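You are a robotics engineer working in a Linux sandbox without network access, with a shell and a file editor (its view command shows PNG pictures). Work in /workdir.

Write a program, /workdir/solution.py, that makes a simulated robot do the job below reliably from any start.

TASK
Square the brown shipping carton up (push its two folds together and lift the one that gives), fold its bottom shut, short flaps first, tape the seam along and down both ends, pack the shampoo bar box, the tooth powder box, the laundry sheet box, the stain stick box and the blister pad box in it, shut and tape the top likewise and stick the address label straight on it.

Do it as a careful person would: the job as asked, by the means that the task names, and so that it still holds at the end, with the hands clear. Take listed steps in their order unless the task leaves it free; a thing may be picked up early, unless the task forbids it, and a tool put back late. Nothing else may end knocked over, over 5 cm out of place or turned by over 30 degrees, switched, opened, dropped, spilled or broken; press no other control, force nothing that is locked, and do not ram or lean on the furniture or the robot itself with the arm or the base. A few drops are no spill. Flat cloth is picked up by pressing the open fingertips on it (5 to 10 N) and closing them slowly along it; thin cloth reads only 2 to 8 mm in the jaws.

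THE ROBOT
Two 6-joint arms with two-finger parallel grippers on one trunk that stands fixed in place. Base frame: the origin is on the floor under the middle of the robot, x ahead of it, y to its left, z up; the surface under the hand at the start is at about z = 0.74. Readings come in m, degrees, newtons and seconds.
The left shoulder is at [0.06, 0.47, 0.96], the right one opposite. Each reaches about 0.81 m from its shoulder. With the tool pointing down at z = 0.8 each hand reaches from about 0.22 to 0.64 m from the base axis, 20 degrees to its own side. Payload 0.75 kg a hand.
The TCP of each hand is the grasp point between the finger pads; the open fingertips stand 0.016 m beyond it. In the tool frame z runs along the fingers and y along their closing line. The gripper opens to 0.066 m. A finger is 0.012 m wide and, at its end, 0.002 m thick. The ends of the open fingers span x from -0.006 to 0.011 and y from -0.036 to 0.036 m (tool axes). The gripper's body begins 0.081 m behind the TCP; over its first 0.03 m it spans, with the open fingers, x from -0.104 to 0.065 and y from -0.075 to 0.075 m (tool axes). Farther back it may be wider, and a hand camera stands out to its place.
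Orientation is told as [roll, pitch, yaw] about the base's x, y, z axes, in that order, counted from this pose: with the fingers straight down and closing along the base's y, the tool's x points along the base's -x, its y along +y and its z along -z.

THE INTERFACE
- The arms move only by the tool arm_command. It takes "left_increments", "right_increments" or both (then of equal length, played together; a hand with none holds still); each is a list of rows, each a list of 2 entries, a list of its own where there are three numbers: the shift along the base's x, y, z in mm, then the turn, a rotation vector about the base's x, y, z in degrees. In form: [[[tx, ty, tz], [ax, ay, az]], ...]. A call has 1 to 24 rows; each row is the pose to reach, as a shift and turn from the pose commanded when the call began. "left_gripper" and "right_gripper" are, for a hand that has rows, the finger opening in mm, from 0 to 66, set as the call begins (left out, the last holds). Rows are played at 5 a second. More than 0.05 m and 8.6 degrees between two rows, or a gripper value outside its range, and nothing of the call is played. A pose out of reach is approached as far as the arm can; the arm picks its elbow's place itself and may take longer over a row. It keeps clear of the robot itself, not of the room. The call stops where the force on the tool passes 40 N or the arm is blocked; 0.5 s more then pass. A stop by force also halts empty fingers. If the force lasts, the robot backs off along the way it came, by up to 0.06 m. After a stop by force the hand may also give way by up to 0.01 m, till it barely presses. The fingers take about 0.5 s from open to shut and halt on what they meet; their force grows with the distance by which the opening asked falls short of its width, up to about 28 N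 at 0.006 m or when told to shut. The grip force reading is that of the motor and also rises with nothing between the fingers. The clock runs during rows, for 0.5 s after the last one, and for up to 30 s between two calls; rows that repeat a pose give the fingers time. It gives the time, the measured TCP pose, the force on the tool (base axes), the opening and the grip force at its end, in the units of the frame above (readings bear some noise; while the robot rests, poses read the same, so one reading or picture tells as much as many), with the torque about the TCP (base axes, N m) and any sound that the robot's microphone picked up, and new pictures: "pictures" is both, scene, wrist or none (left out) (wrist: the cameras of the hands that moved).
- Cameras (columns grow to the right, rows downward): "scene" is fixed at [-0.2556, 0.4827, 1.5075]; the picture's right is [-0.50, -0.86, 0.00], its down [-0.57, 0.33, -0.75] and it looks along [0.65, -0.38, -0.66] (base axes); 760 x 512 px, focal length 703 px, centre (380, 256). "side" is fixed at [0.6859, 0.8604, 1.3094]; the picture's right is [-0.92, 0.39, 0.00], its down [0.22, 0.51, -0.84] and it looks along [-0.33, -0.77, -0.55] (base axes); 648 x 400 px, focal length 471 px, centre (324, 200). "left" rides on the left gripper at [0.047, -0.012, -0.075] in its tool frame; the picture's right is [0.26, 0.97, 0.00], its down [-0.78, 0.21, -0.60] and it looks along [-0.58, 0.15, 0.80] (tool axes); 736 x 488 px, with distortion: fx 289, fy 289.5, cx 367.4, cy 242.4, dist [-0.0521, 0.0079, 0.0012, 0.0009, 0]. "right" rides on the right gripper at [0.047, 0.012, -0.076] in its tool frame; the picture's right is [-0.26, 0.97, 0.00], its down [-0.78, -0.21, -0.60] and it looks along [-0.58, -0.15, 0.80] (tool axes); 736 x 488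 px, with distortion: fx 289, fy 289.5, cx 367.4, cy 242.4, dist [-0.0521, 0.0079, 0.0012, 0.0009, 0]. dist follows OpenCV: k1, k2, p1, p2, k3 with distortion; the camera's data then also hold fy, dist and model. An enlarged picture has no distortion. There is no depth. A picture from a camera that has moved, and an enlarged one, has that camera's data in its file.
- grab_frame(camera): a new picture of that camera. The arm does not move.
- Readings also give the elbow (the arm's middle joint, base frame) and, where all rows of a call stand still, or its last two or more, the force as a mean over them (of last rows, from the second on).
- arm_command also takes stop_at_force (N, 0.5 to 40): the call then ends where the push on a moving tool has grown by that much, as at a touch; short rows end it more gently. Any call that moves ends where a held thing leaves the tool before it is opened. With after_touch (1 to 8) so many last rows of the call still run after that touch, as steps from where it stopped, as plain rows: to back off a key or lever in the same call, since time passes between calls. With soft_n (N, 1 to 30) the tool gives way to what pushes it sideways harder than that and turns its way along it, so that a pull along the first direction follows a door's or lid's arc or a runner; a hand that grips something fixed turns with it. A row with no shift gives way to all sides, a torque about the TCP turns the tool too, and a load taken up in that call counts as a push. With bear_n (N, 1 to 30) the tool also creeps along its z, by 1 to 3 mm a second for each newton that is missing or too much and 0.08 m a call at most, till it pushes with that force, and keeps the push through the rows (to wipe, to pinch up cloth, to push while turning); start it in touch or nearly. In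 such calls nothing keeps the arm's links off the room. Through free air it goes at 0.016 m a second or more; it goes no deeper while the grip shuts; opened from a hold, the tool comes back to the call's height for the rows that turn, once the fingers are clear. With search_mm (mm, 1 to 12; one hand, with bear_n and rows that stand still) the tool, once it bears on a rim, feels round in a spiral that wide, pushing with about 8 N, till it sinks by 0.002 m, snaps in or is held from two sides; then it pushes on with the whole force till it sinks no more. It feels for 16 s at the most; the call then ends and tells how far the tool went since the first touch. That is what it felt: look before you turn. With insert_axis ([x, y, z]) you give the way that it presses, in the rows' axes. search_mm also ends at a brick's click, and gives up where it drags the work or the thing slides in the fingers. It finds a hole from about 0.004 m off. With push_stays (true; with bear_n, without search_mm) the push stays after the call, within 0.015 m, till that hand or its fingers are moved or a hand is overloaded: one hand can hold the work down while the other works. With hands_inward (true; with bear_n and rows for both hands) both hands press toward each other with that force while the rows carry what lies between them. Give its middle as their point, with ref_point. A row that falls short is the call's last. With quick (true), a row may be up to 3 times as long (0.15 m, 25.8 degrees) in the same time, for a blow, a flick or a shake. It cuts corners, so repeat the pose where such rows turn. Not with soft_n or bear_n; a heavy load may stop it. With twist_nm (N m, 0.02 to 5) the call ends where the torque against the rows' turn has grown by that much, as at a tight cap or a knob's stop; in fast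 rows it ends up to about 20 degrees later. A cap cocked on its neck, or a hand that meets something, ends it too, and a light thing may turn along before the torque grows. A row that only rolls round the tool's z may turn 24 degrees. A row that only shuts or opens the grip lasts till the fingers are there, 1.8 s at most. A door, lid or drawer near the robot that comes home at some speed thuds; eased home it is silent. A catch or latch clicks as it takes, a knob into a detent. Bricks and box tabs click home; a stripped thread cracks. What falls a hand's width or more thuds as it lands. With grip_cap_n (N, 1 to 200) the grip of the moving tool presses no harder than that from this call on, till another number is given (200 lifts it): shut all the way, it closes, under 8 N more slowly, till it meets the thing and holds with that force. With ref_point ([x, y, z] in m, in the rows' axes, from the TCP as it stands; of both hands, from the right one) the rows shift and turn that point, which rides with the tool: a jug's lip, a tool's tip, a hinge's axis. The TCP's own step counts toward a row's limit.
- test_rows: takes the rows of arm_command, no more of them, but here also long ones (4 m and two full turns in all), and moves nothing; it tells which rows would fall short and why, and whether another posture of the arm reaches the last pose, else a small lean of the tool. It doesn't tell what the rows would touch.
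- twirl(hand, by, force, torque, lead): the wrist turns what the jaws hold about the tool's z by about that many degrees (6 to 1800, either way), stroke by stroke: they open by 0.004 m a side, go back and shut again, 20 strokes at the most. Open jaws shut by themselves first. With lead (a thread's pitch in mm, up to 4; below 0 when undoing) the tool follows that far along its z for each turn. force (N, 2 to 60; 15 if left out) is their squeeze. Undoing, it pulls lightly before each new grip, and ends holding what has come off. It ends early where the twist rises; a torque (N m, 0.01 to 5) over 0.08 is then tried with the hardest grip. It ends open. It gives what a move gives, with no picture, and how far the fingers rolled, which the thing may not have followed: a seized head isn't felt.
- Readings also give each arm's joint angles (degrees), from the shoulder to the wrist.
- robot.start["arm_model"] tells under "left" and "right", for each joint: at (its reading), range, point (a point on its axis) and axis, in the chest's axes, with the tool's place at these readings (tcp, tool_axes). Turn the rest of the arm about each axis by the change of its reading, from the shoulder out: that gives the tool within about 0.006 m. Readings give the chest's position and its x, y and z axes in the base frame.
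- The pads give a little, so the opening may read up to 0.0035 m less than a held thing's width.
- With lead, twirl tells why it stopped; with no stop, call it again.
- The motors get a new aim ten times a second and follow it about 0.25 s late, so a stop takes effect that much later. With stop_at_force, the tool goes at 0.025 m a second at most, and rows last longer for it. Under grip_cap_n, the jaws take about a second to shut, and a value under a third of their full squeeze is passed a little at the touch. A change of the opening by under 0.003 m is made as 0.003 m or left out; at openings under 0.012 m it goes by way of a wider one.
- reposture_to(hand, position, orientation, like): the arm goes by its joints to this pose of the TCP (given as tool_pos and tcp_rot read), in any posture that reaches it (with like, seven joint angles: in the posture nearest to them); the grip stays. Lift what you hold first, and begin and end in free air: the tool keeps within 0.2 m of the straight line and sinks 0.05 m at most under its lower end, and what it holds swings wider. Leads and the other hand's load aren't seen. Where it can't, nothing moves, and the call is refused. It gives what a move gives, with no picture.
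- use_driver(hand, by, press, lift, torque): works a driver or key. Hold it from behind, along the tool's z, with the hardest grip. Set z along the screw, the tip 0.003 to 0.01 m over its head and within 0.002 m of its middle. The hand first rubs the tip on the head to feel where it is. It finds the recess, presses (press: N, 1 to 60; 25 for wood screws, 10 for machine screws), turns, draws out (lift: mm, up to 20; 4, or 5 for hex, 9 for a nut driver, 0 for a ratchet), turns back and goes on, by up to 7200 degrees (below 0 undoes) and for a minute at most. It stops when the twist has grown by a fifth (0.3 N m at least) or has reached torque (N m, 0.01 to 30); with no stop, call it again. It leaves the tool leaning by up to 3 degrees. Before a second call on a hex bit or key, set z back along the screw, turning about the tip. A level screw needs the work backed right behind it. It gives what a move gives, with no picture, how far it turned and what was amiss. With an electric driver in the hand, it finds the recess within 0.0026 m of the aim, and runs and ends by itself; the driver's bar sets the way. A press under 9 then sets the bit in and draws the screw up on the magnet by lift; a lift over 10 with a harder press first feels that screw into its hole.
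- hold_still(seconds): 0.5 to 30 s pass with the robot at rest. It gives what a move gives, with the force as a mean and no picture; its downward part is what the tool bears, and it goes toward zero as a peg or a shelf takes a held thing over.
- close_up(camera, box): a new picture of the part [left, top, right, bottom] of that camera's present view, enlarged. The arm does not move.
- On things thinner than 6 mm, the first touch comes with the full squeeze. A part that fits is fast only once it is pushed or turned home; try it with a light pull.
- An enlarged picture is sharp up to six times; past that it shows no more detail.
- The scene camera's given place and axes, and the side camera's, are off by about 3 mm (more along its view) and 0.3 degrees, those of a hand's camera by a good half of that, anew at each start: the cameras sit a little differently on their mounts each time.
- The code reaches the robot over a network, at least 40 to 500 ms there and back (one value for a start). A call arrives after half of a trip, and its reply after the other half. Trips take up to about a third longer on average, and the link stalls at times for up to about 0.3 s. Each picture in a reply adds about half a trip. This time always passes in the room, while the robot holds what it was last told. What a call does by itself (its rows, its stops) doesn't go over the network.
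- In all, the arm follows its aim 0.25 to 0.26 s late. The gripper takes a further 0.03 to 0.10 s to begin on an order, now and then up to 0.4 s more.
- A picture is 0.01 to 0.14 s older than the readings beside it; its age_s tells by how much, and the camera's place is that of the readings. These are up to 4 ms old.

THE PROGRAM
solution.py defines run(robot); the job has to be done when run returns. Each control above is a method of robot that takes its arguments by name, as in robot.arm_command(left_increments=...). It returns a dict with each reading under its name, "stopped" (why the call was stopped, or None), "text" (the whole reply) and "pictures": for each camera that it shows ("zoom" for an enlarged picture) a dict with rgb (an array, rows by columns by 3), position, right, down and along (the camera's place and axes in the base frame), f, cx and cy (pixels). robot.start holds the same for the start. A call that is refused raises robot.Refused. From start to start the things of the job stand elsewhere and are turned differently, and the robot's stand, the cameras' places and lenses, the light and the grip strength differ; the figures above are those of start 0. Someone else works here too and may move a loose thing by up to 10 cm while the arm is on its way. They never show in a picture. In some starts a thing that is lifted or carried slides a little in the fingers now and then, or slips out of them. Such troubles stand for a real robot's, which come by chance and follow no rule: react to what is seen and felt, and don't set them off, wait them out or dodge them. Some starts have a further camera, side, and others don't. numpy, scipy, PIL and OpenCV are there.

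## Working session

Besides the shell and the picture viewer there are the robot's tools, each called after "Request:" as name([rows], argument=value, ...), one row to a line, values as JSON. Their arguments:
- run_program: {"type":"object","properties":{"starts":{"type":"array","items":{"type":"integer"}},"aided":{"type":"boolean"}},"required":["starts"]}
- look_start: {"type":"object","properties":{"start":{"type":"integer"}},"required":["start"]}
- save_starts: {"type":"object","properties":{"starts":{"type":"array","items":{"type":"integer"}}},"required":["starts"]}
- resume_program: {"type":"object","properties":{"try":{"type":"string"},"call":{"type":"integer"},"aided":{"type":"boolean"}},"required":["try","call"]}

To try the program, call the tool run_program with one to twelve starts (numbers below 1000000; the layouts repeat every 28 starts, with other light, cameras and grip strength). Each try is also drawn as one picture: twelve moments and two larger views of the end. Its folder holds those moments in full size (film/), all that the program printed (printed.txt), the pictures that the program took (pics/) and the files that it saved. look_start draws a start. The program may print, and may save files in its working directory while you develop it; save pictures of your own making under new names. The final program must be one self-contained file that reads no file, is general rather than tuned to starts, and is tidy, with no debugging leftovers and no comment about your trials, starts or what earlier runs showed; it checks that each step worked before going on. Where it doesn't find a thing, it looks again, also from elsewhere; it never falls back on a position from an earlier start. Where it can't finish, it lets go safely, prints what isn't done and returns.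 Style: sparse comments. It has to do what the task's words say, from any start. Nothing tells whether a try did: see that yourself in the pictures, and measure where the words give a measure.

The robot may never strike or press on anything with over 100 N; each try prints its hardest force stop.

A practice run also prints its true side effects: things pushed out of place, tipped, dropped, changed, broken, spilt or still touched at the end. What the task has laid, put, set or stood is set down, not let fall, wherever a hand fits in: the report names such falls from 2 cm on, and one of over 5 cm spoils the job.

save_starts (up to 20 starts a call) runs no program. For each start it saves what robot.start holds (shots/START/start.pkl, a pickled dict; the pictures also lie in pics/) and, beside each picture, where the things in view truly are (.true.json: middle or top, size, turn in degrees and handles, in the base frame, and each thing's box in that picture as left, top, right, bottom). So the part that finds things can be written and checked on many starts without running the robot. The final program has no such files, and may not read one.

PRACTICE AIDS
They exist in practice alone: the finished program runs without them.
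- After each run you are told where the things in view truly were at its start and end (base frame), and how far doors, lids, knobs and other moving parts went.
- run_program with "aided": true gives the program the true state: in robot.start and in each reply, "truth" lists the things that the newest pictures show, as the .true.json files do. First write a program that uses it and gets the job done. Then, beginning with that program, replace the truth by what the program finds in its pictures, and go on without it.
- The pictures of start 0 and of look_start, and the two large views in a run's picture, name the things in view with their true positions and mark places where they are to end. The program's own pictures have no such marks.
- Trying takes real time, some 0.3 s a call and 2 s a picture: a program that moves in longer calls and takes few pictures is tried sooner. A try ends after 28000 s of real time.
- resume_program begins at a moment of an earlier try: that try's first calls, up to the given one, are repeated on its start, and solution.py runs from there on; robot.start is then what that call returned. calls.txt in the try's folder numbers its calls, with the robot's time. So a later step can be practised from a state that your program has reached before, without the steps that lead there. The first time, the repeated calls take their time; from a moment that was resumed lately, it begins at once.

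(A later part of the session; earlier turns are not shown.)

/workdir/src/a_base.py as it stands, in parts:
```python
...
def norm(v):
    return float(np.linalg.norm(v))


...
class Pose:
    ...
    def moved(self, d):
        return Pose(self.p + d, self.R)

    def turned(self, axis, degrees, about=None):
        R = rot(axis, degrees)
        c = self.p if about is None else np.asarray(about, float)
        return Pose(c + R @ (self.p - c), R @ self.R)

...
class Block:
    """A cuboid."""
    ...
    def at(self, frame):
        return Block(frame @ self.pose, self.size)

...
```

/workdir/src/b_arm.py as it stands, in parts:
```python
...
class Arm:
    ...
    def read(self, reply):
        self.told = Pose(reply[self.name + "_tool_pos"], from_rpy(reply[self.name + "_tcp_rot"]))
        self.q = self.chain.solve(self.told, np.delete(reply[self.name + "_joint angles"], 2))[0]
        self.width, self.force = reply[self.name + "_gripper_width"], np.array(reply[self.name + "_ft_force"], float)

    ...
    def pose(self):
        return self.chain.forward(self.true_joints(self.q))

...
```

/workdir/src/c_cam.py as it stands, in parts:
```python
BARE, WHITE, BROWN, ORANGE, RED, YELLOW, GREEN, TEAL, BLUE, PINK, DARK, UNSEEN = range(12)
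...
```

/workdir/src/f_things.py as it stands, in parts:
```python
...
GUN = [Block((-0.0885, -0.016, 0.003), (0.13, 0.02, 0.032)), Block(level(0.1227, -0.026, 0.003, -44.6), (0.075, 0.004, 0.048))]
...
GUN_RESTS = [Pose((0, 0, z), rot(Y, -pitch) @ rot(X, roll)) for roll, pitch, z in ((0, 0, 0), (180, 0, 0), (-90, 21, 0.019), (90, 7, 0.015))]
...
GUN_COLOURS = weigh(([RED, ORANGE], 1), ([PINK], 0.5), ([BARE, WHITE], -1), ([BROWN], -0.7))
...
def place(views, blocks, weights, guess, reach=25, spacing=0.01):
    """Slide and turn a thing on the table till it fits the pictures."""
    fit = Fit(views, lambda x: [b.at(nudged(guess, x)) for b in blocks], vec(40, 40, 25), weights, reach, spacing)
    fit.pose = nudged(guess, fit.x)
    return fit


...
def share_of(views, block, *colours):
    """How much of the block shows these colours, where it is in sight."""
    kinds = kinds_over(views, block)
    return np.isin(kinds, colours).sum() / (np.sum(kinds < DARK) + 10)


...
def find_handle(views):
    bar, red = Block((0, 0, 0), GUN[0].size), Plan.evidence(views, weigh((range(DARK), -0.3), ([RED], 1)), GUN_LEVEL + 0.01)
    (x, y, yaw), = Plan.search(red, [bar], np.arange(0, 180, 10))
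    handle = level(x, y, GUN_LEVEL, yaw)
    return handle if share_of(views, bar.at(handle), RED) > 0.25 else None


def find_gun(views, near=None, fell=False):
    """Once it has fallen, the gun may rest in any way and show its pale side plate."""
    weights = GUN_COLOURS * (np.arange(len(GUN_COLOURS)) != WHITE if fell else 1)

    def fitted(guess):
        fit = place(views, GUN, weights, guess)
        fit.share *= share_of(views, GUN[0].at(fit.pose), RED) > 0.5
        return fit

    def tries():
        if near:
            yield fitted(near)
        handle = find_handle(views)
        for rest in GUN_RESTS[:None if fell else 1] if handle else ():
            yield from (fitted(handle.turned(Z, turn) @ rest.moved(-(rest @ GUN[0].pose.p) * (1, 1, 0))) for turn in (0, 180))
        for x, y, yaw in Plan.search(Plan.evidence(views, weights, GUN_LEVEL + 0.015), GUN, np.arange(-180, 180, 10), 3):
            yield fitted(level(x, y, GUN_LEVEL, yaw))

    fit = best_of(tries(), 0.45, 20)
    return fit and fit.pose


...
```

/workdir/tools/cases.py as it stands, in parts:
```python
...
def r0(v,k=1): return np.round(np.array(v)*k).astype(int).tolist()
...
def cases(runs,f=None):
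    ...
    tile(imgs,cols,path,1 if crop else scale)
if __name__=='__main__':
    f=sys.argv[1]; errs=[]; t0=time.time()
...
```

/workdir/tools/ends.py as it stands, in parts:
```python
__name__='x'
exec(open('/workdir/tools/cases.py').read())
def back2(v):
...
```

View /workdir/view/m.png

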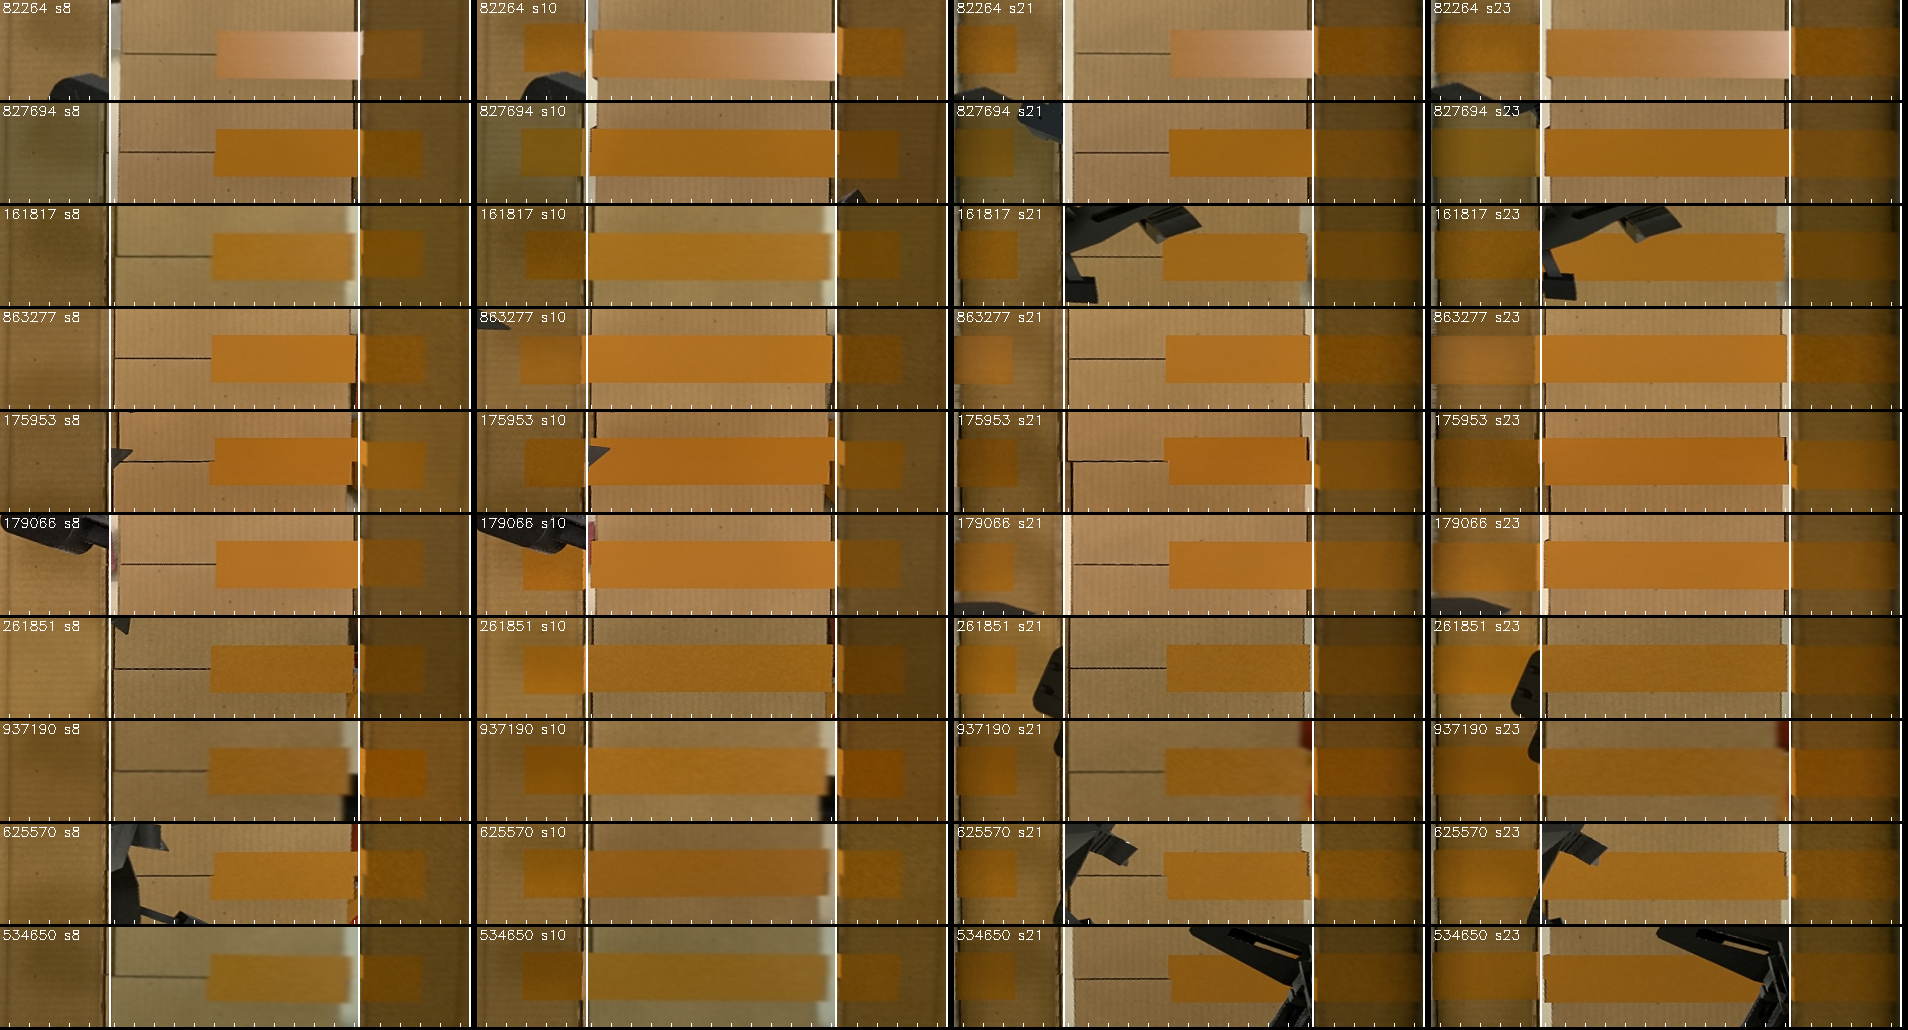

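```bash
cd /workdir; cat > /tmp/g1.py <<'E'
exec(open('tools/cases.py').read().split('if __name__')[0])
for c in cases([73],'find_gun'):
    V=c['views'](); near=c['a'][0] if c['a'] else None; fell=c['a'][1] if len(c['a'])>1 else False
    weights = GUN_COLOURS * (np.arange(len(GUN_COLOURS)) != WHITE if fell else 1)
    out=[]
    def rep(tag,g):
        fit=place(V,GUN,weights,g); roll=Block((0.0356,0.012,0.015),(0.07,0.07,0.02)).at(fit.pose)
        out.append('%s %s/%.0f sh %.2f n%d red %.2f pink %.2f roll %.2f'%(tag,r0(fit.pose.p[:2],1000),fit.pose.yaw,fit.share,fit.support,share_of(V,GUN[0].at(fit.pose),RED),share_of(V,GUN[0].at(fit.pose),RED,PINK),share_of(V,roll,BARE)))
        return fit
    f=near and rep('near',near)
    if not f or f.share<0.85 or share_of(V,GUN[0].at(f.pose),RED)<0.6:
        h=find_handle(V)
        if h:
            for t in (0,180): rep('h%d'%t,h.turned(Z,t)@GUN_RESTS[0].moved(-(GUN[0].pose.p)*(1,1,0)))
        print(c['tag'],len(V),fell,' | '.join(out))
E
python /tmp/g1.py
```

```text
073/161817#1 s1 6 False h0 [404, -329]/10 sh 0.73 n354 red 0.83 pink 0.88 roll 0.00 | h180 [235, -393]/-170 sh 0.47 n96 red 0.84 pink 0.87 roll 0.79
073/161817#44 s8 3 False near [403, -327]/10 sh 0.77 n106 red 0.68 pink 0.71 roll 0.00 | h0 [403, -327]/10 sh 0.78 n103 red 0.68 pink 0.72 roll 0.00 | h180 [232, -392]/-169 sh 0.61 n35 red 0.79 pink 0.82 roll 0.37
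073/161817#51 s10 3 False near [408, -329]/10 sh 0.73 n98 red 0.75 pink 0.79 roll 0.00 | h0 [408, -329]/10 sh 0.72 n97 red 0.74 pink 0.78 roll 0.00 | h180 [254, -390]/-169 sh 0.37 n39 red 0.74 pink 0.79 roll 0.46
073/161817#89 s21 3 False near [404, -329]/10 sh 0.72 n166 red 0.90 pink 0.95 roll 0.00 | h0 [404, -329]/10 sh 0.72 n166 red 0.90 pink 0.95 roll 0.00 | h180 [238, -392]/-169 sh 0.80 n65 red 0.85 pink 0.88 roll 0.26
073/161817#95 s21 3 False near [245, -387]/-170 sh 0.53 n80 red 0.88 pink 0.90 roll 0.75 | h0 [413, -326]/10 sh 0.73 n154 red 0.89 pink 0.91 roll 0.00 | h180 [245, -388]/-170 sh 0.54 n79 red 0.88 pink 0.91 roll 0.76
073/161817#103 s23 3 False near [415, -330]/9 sh 0.72 n169 red 0.88 pink 0.94 roll 0.00 | h0 [415, -330]/10 sh 0.72 n171 red 0.88 pink 0.94 roll 0.00 | h180 [248, -391]/-170 sh 0.73 n76 red 0.87 pink 0.92 roll 0.20
073/175953#1 s1 6 False h0 [344, -410]/17 sh 0.75 n376 red 0.80 pink 0.84 roll 0.00 | h180 [187, -494]/-161 sh 0.52 n99 red 0.81 pink 0.85 roll 0.83
073/175953#30 s8 3 False near [342, -409]/18 sh 0.72 n176 red 0.78 pink 0.84 roll 0.00 | h0 [342, -409]/18 sh 0.74 n176 red 0.78 pink 0.84 roll 0.00 | h180 [188, -494]/-160 sh 0.49 n82 red 0.80 pink 0.86 roll 0.86
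073/175953#37 s10 3 False near [338, -411]/17 sh 0.75 n155 red 0.78 pink 0.82 roll 0.00 | h0 [338, -411]/17 sh 0.75 n155 red 0.78 pink 0.82 roll 0.00 | h180 [181, -495]/-161 sh 0.53 n78 red 0.82 pink 0.87 roll 0.86
073/175953#72 s21 3 False near [337, -412]/17 sh 0.69 n183 red 0.79 pink 0.85 roll 0.00 | h0 [337, -412]/17 sh 0.68 n178 red 0.80 pink 0.85 roll 0.00 | h180 [183, -495]/-162 sh 0.48 n75 red 0.75 pink 0.81 roll 0.81
073/175953#80 s23 3 False near [336, -411]/17 sh 0.68 n162 red 0.79 pink 0.84 roll 0.00 | h0 [336, -411]/17 sh 0.68 n162 red 0.78 pink 0.83 roll 0.00 | h180 [180, -495]/-161 sh 0.52 n82 red 0.80 pink 0.85 roll 0.88
073/179066#1 s1 6 False h0 [483, -361]/-4 sh 0.73 n284 red 0.89 pink 0.94 roll 0.00 | h180 [306, -384]/178 sh 0.29 n86 red 0.90 pink 0.95 roll 0.89
073/179066#30 s8 3 False near [485, -362]/-4 sh 0.66 n103 red 0.92 pink 0.94 roll 0.02 | h0 [484, -362]/-4 sh 0.68 n101 red 0.93 pink 0.94 roll 0.02 | h180 [304, -382]/176 sh 0.20 n35 red 0.93 pink 0.94 roll 0.96
073/179066#37 s10 3 False near [480, -366]/-6 sh 0.66 n92 red 0.82 pink 0.87 roll 0.00 | h0 [480, -366]/-5 sh 0.62 n85 red 0.82 pink 0.88 roll 0.00 | h180 [302, -381]/175 sh 0.27 n34 red 0.87 pink 0.90 roll 0.96
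073/179066#71 s21 3 False near [477, -363]/-5 sh 0.65 n115 red 0.83 pink 0.88 roll 0.01 | h0 [477, -363]/-5 sh 0.64 n116 red 0.83 pink 0.88 roll 0.00 | h180 [301, -383]/176 sh 0.30 n61 red 0.89 pink 0.90 roll 0.97
073/179066#79 s23 3 False near [477, -366]/-4 sh 0.65 n145 red 0.86 pink 0.89 roll 0.01 | h0 [477, -366]/-4 sh 0.66 n147 red 0.86 pink 0.89 roll 0.01 | h180 [301, -387]/177 sh 0.50 n88 red 0.89 pink 0.92 roll 0.95
073/261851#1 s1 6 False h0 [438, -287]/-3 sh 0.75 n335 red 0.87 pink 0.93 roll 0.00 | h180 [260, -309]/177 sh 0.32 n89 red 0.85 pink 0.92 roll 0.97
073/261851#30 s8 3 False near [436, -287]/-4 sh 0.82 n150 red 0.85 pink 0.85 roll 0.00 | h0 [436, -287]/-3 sh 0.81 n144 red 0.85 pink 0.85 roll 0.00 | h180 [257, -310]/178 sh 0.36 n58 red 0.80 pink 0.81 roll 0.89
073/261851#32 s8 3 True near [437, -297]/-3 sh 0.74 n140 red 0.87 pink 0.88 roll 0.00 | h0 [437, -297]/-3 sh 0.73 n138 red 0.87 pink 0.88 roll 0.00 | h180 [259, -318]/177 sh 0.34 n57 red 0.87 pink 0.88 roll 0.97
073/261851#34 s8 3 False near [436, -297]/-4 sh 0.76 n136 red 0.86 pink 0.87 roll 0.00 | h0 [436, -297]/-4 sh 0.78 n142 red 0.86 pink 0.87 roll 0.00 | h180 [257, -318]/178 sh 0.38 n60 red 0.82 pink 0.83 roll 0.90
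073/261851#41 s10 3 False near [429, -290]/-4 sh 0.72 n146 red 0.85 pink 0.86 roll 0.00 | h0 [429, -290]/-4 sh 0.73 n141 red 0.84 pink 0.86 roll 0.00 | h180 [252, -310]/177 sh 0.49 n61 red 0.85 pink 0.86 roll 0.88
073/261851#76 s21 3 False near [429, -290]/-4 sh 0.76 n168 red 0.88 pink 0.90 roll 0.00 | h0 [430, -290]/-4 sh 0.75 n163 red 0.88 pink 0.90 roll 0.00 | h180 [251, -312]/177 sh 0.46 n68 red 0.87 pink 0.89 roll 0.92
073/261851#83 s23 3 False near [427, -289]/-4 sh 0.73 n167 red 0.91 pink 0.93 roll 0.00 | h0 [427, -289]/-4 sh 0.73 n167 red 0.91 pink 0.93 roll 0.00 | h180 [250, -309]/176 sh 0.53 n71 red 0.92 pink 0.94 roll 0.93
073/534650#1 s1 6 False h0 [515, -305]/10 sh 0.70 n251 red 0.86 pink 0.90 roll 0.00 | h180 [349, -365]/-171 sh 0.22 n90 red 0.87 pink 0.89 roll 0.98
073/534650#16 s8 3 False near [518, -307]/9 sh 0.63 n145 red 0.94 pink 0.94 roll 0.00 | h0 [518, -307]/9 sh 0.63 n148 red 0.94 pink 0.94 roll 0.00 | h180 [350, -368]/-170 sh 0.21 n34 red 0.93 pink 0.94 roll 0.96
073/534650#23 s10 3 False near [516, -310]/8 sh 0.60 n134 red 0.92 pink 0.94 roll 0.00 | h0 [516, -310]/8 sh 0.60 n137 red 0.93 pink 0.94 roll 0.00 | h180 [347, -369]/-171 sh 0.24 n49 red 0.93 pink 0.94 roll 0.93
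073/534650#88 s21 3 False near [518, -309]/9 sh 0.65 n143 red 0.93 pink 0.94 roll 0.00 | h0 [518, -310]/9 sh 0.65 n140 red 0.93 pink 0.94 roll 0.00 | h180 [350, -370]/-170 sh 0.21 n40 red 0.93 pink 0.94 roll 0.98
073/534650#95 s23 3 False near [520, -311]/8 sh 0.64 n155 red 0.92 pink 0.94 roll 0.00 | h0 [520, -311]/8 sh 0.64 n157 red 0.91 pink 0.94 roll 0.00 | h180 [351, -369]/-171 sh 0.24 n49 red 0.93 pink 0.94 roll 0.97
073/58000#1 s1 6 False h0 [511, -296]/9 sh 0.72 n314 red 0.84 pink 0.88 roll 0.00 | h180 [341, -354]/-171 sh 0.30 n115 red 0.84 pink 0.89 roll 0.59
073/625570#1 s1 6 False h0 [470, -339]/9 sh 0.77 n316 red 0.88 pink 0.91 roll 0.00 | h180 [302, -401]/-170 sh 0.33 n108 red 0.89 pink 0.92 roll 0.85
073/625570#10 s1 6 False h0 [471, -338]/10 sh 0.67 n233 red 0.83 pink 0.89 roll 0.00 | h180 [301, -401]/-170 sh 0.28 n73 red 0.82 pink 0.88 roll 0.83
073/625570#39 s8 3 False near [470, -338]/10 sh 0.74 n149 red 0.89 pink 0.94 roll 0.00 | h0 [470, -338]/9 sh 0.74 n147 red 0.89 pink 0.94 roll 0.00 | h180 [302, -400]/-170 sh 0.33 n71 red 0.88 pink 0.93 roll 0.90
073/625570#46 s10 3 False near [473, -342]/9 sh 0.72 n108 red 0.90 pink 0.93 roll 0.00 | h0 [473, -342]/8 sh 0.72 n110 red 0.90 pink 0.93 roll 0.00 | h180 [303, -401]/-171 sh 0.29 n52 red 0.90 pink 0.93 roll 0.90
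073/625570#80 s21 3 False near [472, -340]/10 sh 0.71 n143 red 0.89 pink 0.93 roll 0.00 | h0 [472, -340]/10 sh 0.71 n143 red 0.89 pink 0.94 roll 0.00 | h180 [304, -402]/-170 sh 0.35 n56 red 0.92 pink 0.94 roll 0.91
073/625570#88 s23 3 False near [472, -338]/9 sh 0.73 n162 red 0.86 pink 0.93 roll 0.00 | h0 [472, -338]/9 sh 0.71 n157 red 0.85 pink 0.92 roll 0.00 | h180 [305, -398]/-171 sh 0.39 n66 red 0.90 pink 0.94 roll 0.92
073/668756#1 s1 6 False h0 [461, -341]/10 sh 0.71 n272 red 0.88 pink 0.91 roll 0.00 | h180 [293, -403]/-170 sh 0.31 n93 red 0.88 pink 0.91 roll 0.76
073/668756#42 s8 3 False near [462, -341]/10 sh 0.67 n152 red 0.94 pink 0.96 roll 0.00 | h0 [462, -342]/10 sh 0.69 n155 red 0.94 pink 0.96 roll 0.00 | h180 [293, -403]/-170 sh 0.33 n63 red 0.95 pink 0.96 roll 0.79
073/668756#49 s10 3 False near [463, -346]/10 sh 0.66 n135 red 0.91 pink 0.95 roll 0.00 | h0 [463, -346]/10 sh 0.66 n141 red 0.91 pink 0.94 roll 0.00 | h180 [295, -408]/-170 sh 0.32 n60 red 0.91 pink 0.94 roll 0.76
073/668756#51 s10 3 True near [466, -377]/17 sh 0.63 n118 red 0.90 pink 0.93 roll 0.00 | h0 [467, -377]/17 sh 0.66 n120 red 0.90 pink 0.92 roll 0.00 | h180 [309, -459]/-163 sh 0.36 n57 red 0.90 pink 0.93 roll 0.97
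073/668756#52 s10 3 True near [466, -377]/17 sh 0.64 n115 red 0.91 pink 0.94 roll 0.00 | h0 [467, -377]/17 sh 0.67 n121 red 0.91 pink 0.94 roll 0.00 | h180 [308, -459]/-163 sh 0.36 n57 red 0.89 pink 0.92 roll 0.97
073/668756#55 s10 3 False near [465, -345]/9 sh 0.65 n132 red 0.91 pink 0.94 roll 0.00 | h0 [465, -345]/9 sh 0.64 n132 red 0.91 pink 0.94 roll 0.00 | h180 [296, -405]/-171 sh 0.31 n59 red 0.90 pink 0.94 roll 0.74
073/668756#61 s10 3 False near [464, -347]/9 sh 0.65 n138 red 0.91 pink 0.94 roll 0.00 | h0 [464, -347]/9 sh 0.65 n132 red 0.91 pink 0.94 roll 0.00 | h180 [295, -406]/-171 sh 0.31 n57 red 0.92 pink 0.94 roll 0.76
073/82264#1 s1 6 False h0 [503, -311]/-5 sh 0.52 n216 red 0.71 pink 0.91 roll 0.01 | h180 [326, -330]/176 sh 0.27 n95 red 0.72 pink 0.92 roll 0.98
073/82264#30 s8 3 False near [508, -311]/-4 sh 0.50 n95 red 0.55 pink 0.88 roll 0.01 | h0 [508, -310]/-4 sh 0.47 n89 red 0.54 pink 0.88 roll 0.01 | h180 [326, -330]/176 sh 0.24 n53 red 0.56 pink 0.86 roll 0.98
073/82264#37 s10 3 False near [508, -304]/-5 sh 0.41 n87 red 0.57 pink 0.84 roll 0.06 | h0 [508, -304]/-5 sh 0.40 n89 red 0.57 pink 0.83 roll 0.06 | h180 [347, -324]/177 sh 0.29 n50 red 0.59 pink 0.88 roll 0.98
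073/82264#38 s10 3 False near [520, -303]/-4 sh 0.53 n125 red 0.62 pink 0.91 roll 0.02 | h0 [520, -303]/-4 sh 0.54 n125 red 0.60 pink 0.91 roll 0.01 | h180 [343, -324]/177 sh 0.32 n62 red 0.62 pink 0.92 roll 0.97
073/82264#72 s21 3 False near [520, -297]/-5 sh 0.53 n125 red 0.58 pink 0.86 roll 0.00 | h0 [520, -297]/-5 sh 0.53 n124 red 0.58 pink 0.86 roll 0.00 | h180 [342, -315]/176 sh 0.26 n67 red 0.58 pink 0.87 roll 0.98
073/82264#80 s23 3 False near [518, -300]/-4 sh 0.50 n137 red 0.62 pink 0.89 roll 0.01 | h0 [518, -300]/-4 sh 0.49 n133 red 0.62 pink 0.89 roll 0.01 | h180 [342, -320]/177 sh 0.34 n73 red 0.62 pink 0.91 roll 0.98
073/827694#1 s1 6 False h0 [384, -310]/19 sh 0.65 n224 red 0.82 pink 0.85 roll 0.00 | h180 [228, -399]/-160 sh 0.39 n45 red 0.83 pink 0.86 roll 0.90
073/827694#37 s8 3 False near [384, -312]/18 sh 0.70 n120 red 0.87 pink 0.92 roll 0.00 | h0 [384, -312]/18 sh 0.70 n120 red 0.87 pink 0.92 roll 0.00 | h180 [227, -398]/-161 sh 0.43 n46 red 0.89 pink 0.94 roll 0.95
073/827694#44 s10 3 False near [384, -316]/17 sh 0.69 n141 red 0.86 pink 0.94 roll 0.00 | h0 [384, -316]/17 sh 0.69 n142 red 0.86 pink 0.94 roll 0.00 | h180 [245, -394]/-161 sh 0.46 n39 red 0.73 pink 0.79 roll 0.95
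073/827694#78 s21 3 False near [385, -316]/18 sh 0.74 n128 red 0.89 pink 0.93 roll 0.00 | h0 [385, -316]/18 sh 0.75 n132 red 0.89 pink 0.93 roll 0.00 | h180 [228, -401]/-161 sh 0.50 n56 red 0.89 pink 0.94 roll 0.94
073/827694#85 s23 3 False near [383, -315]/17 sh 0.60 n135 red 0.89 pink 0.96 roll 0.00 | h0 [383, -314]/17 sh 0.58 n132 red 0.88 pink 0.95 roll 0.00 | h180 [234, -395]/-162 sh 0.53 n35 red 0.80 pink 0.85 roll 0.81
073/863277#1 s1 6 False h0 [571, -257]/7 sh 0.81 n287 red 0.87 pink 0.92 roll 0.00 | h180 [403, -311]/-172 sh 0.21 n92 red 0.90 pink 0.94 roll 0.94
073/863277#23 s8 3 False near [570, -257]/7 sh 0.70 n183 red 0.91 pink 0.94 roll 0.00 | h0 [570, -257]/7 sh 0.71 n189 red 0.91 pink 0.94 roll 0.00 | h180 [400, -311]/-172 sh 0.25 n50 red 0.92 pink 0.94 roll 0.92
073/863277#30 s10 3 False near [568, -260]/4 sh 0.73 n197 red 0.88 pink 0.93 roll 0.00 | h0 [568, -260]/4 sh 0.72 n196 red 0.88 pink 0.93 roll 0.00 | h180 [396, -307]/-173 sh 0.33 n69 red 0.88 pink 0.91 roll 0.91
073/863277#64 s21 3 False near [567, -261]/5 sh 0.74 n209 red 0.90 pink 0.93 roll 0.00 | h0 [567, -261]/5 sh 0.74 n208 red 0.90 pink 0.93 roll 0.00 | h180 [396, -312]/-173 sh 0.30 n62 red 0.90 pink 0.94 roll 0.93
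073/863277#72 s23 3 False near [566, -260]/4 sh 0.74 n217 red 0.88 pink 0.93 roll 0.00 | h0 [566, -260]/4 sh 0.73 n219 red 0.88 pink 0.93 roll 0.00 | h180 [394, -306]/-174 sh 0.32 n70 red 0.90 pink 0.93 roll 0.94
073/937190#1 s1 6 False h0 [408, -268]/9 sh 0.76 n274 red 0.85 pink 0.88 roll 0.00 | h180 [239, -330]/-169 sh 0.45 n98 red 0.85 pink 0.88 roll 0.97
073/937190#30 s8 3 False near [407, -267]/10 sh 0.84 n108 red 0.88 pink 0.89 roll 0.00 | h0 [407, -267]/10 sh 0.84 n108 red 0.88 pink 0.89 roll 0.00 | h180 [239, -330]/-170 sh 0.44 n57 red 0.88 pink 0.89 roll 0.83
073/937190#37 s10 3 False near [402, -270]/9 sh 0.81 n112 red 0.81 pink 0.83 roll 0.00 | h0 [402, -270]/9 sh 0.82 n112 red 0.81 pink 0.83 roll 0.00 | h180 [233, -330]/-170 sh 0.54 n55 red 0.81 pink 0.82 roll 0.86
073/937190#71 s21 3 False near [401, -270]/9 sh 0.76 n141 red 0.89 pink 0.91 roll 0.00 | h0 [401, -269]/9 sh 0.78 n146 red 0.89 pink 0.91 roll 0.00 | h180 [233, -330]/-170 sh 0.71 n80 red 0.88 pink 0.90 roll 0.77
073/937190#79 s23 3 False near [400, -267]/9 sh 0.75 n128 red 0.88 pink 0.92 roll 0.00 | h0 [400, -267]/9 sh 0.75 n129 red 0.88 pink 0.91 roll 0.00 | h180 [232, -328]/-170 sh 0.72 n73 red 0.89 pink 0.91 roll 0.35
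```

```bash
cd /workdir; cat > /tmp/g2.py <<'E'
exec(open('tools/cases.py').read().split('if __name__')[0])
res={}
for c in cases([73],'find_gun'):
    V=c['views'](); fell=c['a'][1] if len(c['a'])>1 else False
    h=find_handle(V)
    if not h: print('nohandle',c['tag']); continue
    base=None
    for wb in (-0.7,-0.3,0):
        W=GUN_COLOURS.copy(); W[BROWN]=wb
        if fell: W[WHITE]=0
        fits=[place(V,GUN,W,h.turned(Z,t)@GUN_RESTS[0].moved(-(GUN[0].pose.p)*(1,1,0))) for t in (0,180)]
        fits.sort(key=lambda f:abs(f.pose.yaw))
        base=base or fits[0].pose
        roll=lambda f,*k: share_of(V,Block((0.0356,0.012,0.003),(0.07,0.07,0.046)).at(f.pose),*k)
        res.setdefault(wb,[]).append([fits[0].share,fits[1].share,1000*norm(fits[0].pose.p-base.p),roll(fits[0],ORANGE),roll(fits[1],ORANGE),roll(fits[0],ORANGE,RED,PINK),roll(fits[1],ORANGE,RED,PINK)])
for wb,r in res.items():
    r=np.array(r); print(wb,'min',r.min(0),'med',np.median(r,0),'max',r.max(0))
E
time python /tmp/g2.py
```

```text
-0.7 min [0.4  0.2  0.   0.13 0.   0.78 0.  ] med [0.71 0.34 0.   0.38 0.   0.95 0.  ] max [0.84 0.8  0.   0.55 0.   0.97 0.07]
-0.3 min [0.45 0.2  0.24 0.13 0.   0.78 0.  ] med [0.68 0.34 1.14 0.38 0.   0.95 0.  ] max [ 0.79  0.77 14.5   0.55  0.    0.97  0.06]
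0 min [0.54 0.13 0.32 0.12 0.   0.78 0.  ] med [0.73 0.3  1.45 0.38 0.   0.95 0.  ] max [ 0.89  0.74 17.56  0.56  0.    0.97  0.07]
real	0m34.815s
user	0m34.566s
sys	0m0.672s
```

```bash
cd /workdir; cat tools/sub.py; cat tools/mockall.sh; sed -n 1,200p tools/mock.py | cut -c1-220; grep -c "find_held_gun NONE" runs/073*/log.txt
```

```text
def sub(p,*pairs):
    p='/workdir/'+p; s=open(p).read()
    for a,b in zip(pairs[::2],pairs[1::2]):
        assert s.count(a)==1,(p,s.count(a),a)
        s=s.replace(a,b)
    open(p,'w').write(s)
def between(p,a,b,new):
    p='/workdir/'+p; s=open(p).read(); i=s.index(a); j=s.index(b,i) if b else len(s)
    open(p,'w').write(s[:i]+new+s[j:])
#!/bin/bash
cd /workdir; export OMP_NUM_THREADS=1 OPENBLAS_NUM_THREADS=1
(python tools/mock.py $(seq 0 2 27) > /tmp/a.txt 2>&1 &  python tools/mock.py $(seq 1 2 27) > /tmp/b.txt 2>&1; wait); cat /tmp/a.txt /tmp/b.txt | sed -e 's/| calls.*//' -e 's/roll_over:[0-9]*r gun 4;\?//g' | grep -v '^ *$' | cut -c1-${1:-500}
"""Kinematic dry run of src/: python3 tools/mock.py START..."""
exec(open('/workdir/tools/lib.py').read())
VERB=os.environ.get('V')
def r0(v, k=1): return np.round(np.array(v) * k).astype(int).tolist()
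def caller():
    f = sys._getframe(2); sw=False
    while f.f_code.co_name in ('move', 'both', 'swing', 'settle', 'feel', 'unwind', 'carry_gun', '<lambda>', '<listcomp>','watch','command'):
        sw|=f.f_code.co_name=='swing'; f = f.f_back
    return '%s:%d' % (f.f_code.co_name, f.f_lineno - f.f_code.co_firstlineno),sw
class Robot:
    class Refused(Exception): pass
    def __init__(s,n): s.start=start(n); s.t=0; s.n=0
    def arm_command(s,**a):
        s.n+=1; s.t+=0.2*len(a.get('left_increments') or a['right_increments'])+0.7
        return dict(text='',heard='rip')
WORLD=json.load(open('/workdir/tools/world.json'))
real_command,real_read=Arm.command,Arm.read
def read(arm,reply):
    if 'left_tool_pos' in reply: return real_read(arm,reply)
    arm.q=arm.aim.copy()
Arm.read=read
def command(arm,pose):
    before=arm.aim.copy(); out=real_command(arm,pose); job.check(arm,pose,before); return out
Arm.command=command
class Blank:
    def __init__(s): s.hidden=[]
    def kinds_at(s,p): return np.full(len(p),-1)
class Sim(Job):
    def still_there(s,*a): pass
    def is_labelled(s): return s.label_turn is not None
    def stow(s,*a): s.stowing=s.left.cargo; super().stow(*a)
    def is_packed(s,name): super().is_packed(name); return True
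    def __init__(s,n):
        super().__init__(Robot(n)); s.n=n; s.said={}; s.low={}; s.stowing=None
    def note(s,tag,what,value,text=''):
        k=(tag,what)
        if k not in s.said or value<s.said[k][0]: s.said[k]=(value,text)
    def check(s,arm,pose,before):
        tag,sw=caller(); tag+=arm.name[0]; carry=sys._getframe(4).f_code.co_name=='carry_gun' or sys._getframe(5).f_code.co_name=='carry_gun'; sw|=carry; tag+='c'*carry
        q,m=arm.chain.solve(pose,arm.aim)
        if m<2: s.note(tag,'limit',m,r0(q))
        if q[4]<6: s.note(tag,'straight',q[4],r0(q))
        if np.abs(arm.aim-before).max()>30: s.note(tag,'jump',-np.abs(arm.aim-before).max(),r0(before)+r0(arm.aim))
        pts=lambda a,p,q: np.vstack([np.linspace(*a.chain.links(q)[0][[4,2]],6),p@np.vstack([BODY,fingers(a.width),*[b.corners() for b in a.held]])])
        P=pts(arm,pose,q); R=np.r_[[0.035]*6,np.zeros(len(P)-6)]
        if arm.cargo=='gun' and not tag.startswith('take') and not (tag.startswith('put') and not carry):
            G=np.vstack([b.at(pose@s.grip).corners() for b in GUN_HULL]); P=np.vstack([P,G]); R=np.r_[R,np.zeros(len(G))]
        things={'platform':[PLATFORM],**{k[:2]:[b] for k,b in s.boxes.items() if k not in (s.left.cargo,s.right.cargo,s.stowing)}}
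        if s.gun and s.right.cargo!='gun' and not tag.startswith(('take_gun','put_gun')): things['gun']=[b.at(s.gun) for b in GUN_HULL]
        if s.label and not tag.startswith('take_label'): things['feeder']=[FEEDER.at(s.label)]
        if s.carton and (sw or tag.startswith(('pick','put_','take'))): things['carton']=s.carton.blocks()
        for k,bs in things.items():
            if tag.startswith(('pick','pull_in','put_down','set_down')) and len(k)==2 and not sw: continue
            d=min((b.distance(P)-R).min() for b in bs)
            if d<0.004: s.note(tag,k,d*1000)
        if P[6:6+len(BODY),2].min()<TABLE+0.004: s.note(tag,'table',1000*(P[6:6+len(BODY),2].min()-TABLE))
        o=s.left if arm is s.right else s.right; Q=pts(o,o.goal,o.aim)
        d=(np.linalg.norm(P[:,None]-Q,axis=2)-R[:,None]-np.r_[[0.035]*6,np.zeros(len(Q)-6)]).min()
        if d<0.025: s.note(tag,'arms',d*1000)
        if s.carton and not tag.startswith(('pick','put_','take','set_down','pull_in')):
            for p in P[P[:,2]<TABLE+0.09]:
                k=tuple(r0((p-s.place.p)[:2]/0.03)); s.low[k]=min(s.low.get(k,9),p[2]-TABLE)
    def move(s,left=None,right=None,**k):
        ok=super().move(left,right,**k); tag=caller()[0]
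        for h,w in (k.get('grip') or {}).items():
            s.arms[h].width=w/1000
            if w==0 and tag.startswith('pick'): s.arms[h].width=sys._getframe(1).f_locals['box'].size[1]
            if w==0 and tag.startswith('take_gun'): s.arms[h].width=0.02
        return ok
    def feel(s,*arms,first=0.006,**k): s.move(**{a.name:a.goal.moved(-first*Z) for a in arms}); return True
    def picture(s,name,*a,**k): s.robot.t+=0.5; s.robot.n+=1; return Blank()
    def learn_arms(s): s.flat=flat_of(s.n)@Pose((0.085,0,0))
    def survey(s):
        th=truth(s.n); w=WORLD[str(s.n%28)]
        s.edge=level(w['edge'],0,TABLE,0); s.gun=level(*w['gun'][:2],GUN_LEVEL,w['gun'][2]); t=th['address label']; s.label=level(*t['centre'],t['yaw']+90)
        s.boxes={k:Block(level(*th[k+' box']['centre'],th[k+' box']['yaw']),BOXES[k][1]) for k in BOXES}
        P=Plan.spots(TABLE); s.bare=(P[...,0]>w['edge'])&(P[...,1]<max(b.pose.p[1] for b in s.boxes.values())+0.08)
        s.swing(*[Pose((*p, 1.03), hand(0, 90)) for p in ((0.48, 0.28), (0.46, -0.42))])
    def pull_in(s,arm,name,far): s.events.append('pull:%s %d'%(name[:2],1000*far)); super().pull_in(arm,name,far)
    def pick(s,arm,name,*a):
        if caller()[0].startswith('put_aside') or sys._getframe(1).f_code.co_name=='put_aside': s.events.append(arm.name[0]+':'+name[:2])
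        return super().pick(arm,name,*a)
    def drag(s,f,g): s.events.append('drag%s/%d'%(r0((g.p-f.p)[:2],100),g.yaw-f.yaw)); super().drag(f,g)
    def back_off(s): raise SystemExit
    def attempt(s,step):
        t=s.robot.t
        try: step()
        except Trouble as e: return str(e)
        if VERB: print('  %s %.0fs'%(getattr(step,'func',step).__name__,s.robot.t-t))
share_of=lambda *a: 1
find_flat=lambda v: job.flat
find_carton=lambda v,g,**k: g
find_box=lambda v,name,near=None,mask=1: near
find_held_gun=lambda v,tool: None
find_held_label=lambda v,p: (vec(0,0,0),0)
find_bare=lambda v,c: np.zeros(7,bool)
find_gun=find_label=lambda v,near=None,fell=0: near
if __name__=='__main__':
  for n in map(int,sys.argv[1:]):
    job=Sim(n); job.events=[]; t0=time.time(); job.work()
    print('==',n,'place',r0(job.place.p[:2],100),'berth',r0(job.berth.p[:2],100),*job.events,'| calls',job.robot.n,'t %.0f'%job.robot.t,'cpu %.0f'%(time.time()-t0))
    print('   ','; '.join('%s %s %.0f%s'%(*k,v[0],' %s'%v[1] if VERB and v[1] else '') for k,v in job.said.items()),flush=True)
    if os.environ.get('LOW'):
        for i in range(8,-9,-1): print('%3d'%(3*i),' '.join('%2d'%(1000*job.low[i,j]) if (i,j) in job.low else ' .' for j in range(14,-15,-1)))
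runs/073_start161817/log.txt:1
runs/073_start175953/log.txt:0
runs/073_start179066/log.txt:0
runs/073_start261851/log.txt:0
runs/073_start534650/log.txt:0
runs/073_start58000/log.txt:0
runs/073_start625570/log.txt:0
runs/073_start668756/log.txt:0
runs/073_start82264/log.txt:0
runs/073_start827694/log.txt:0
runs/073_start863277/log.txt:0
runs/073_start937190/log.txt:0
```

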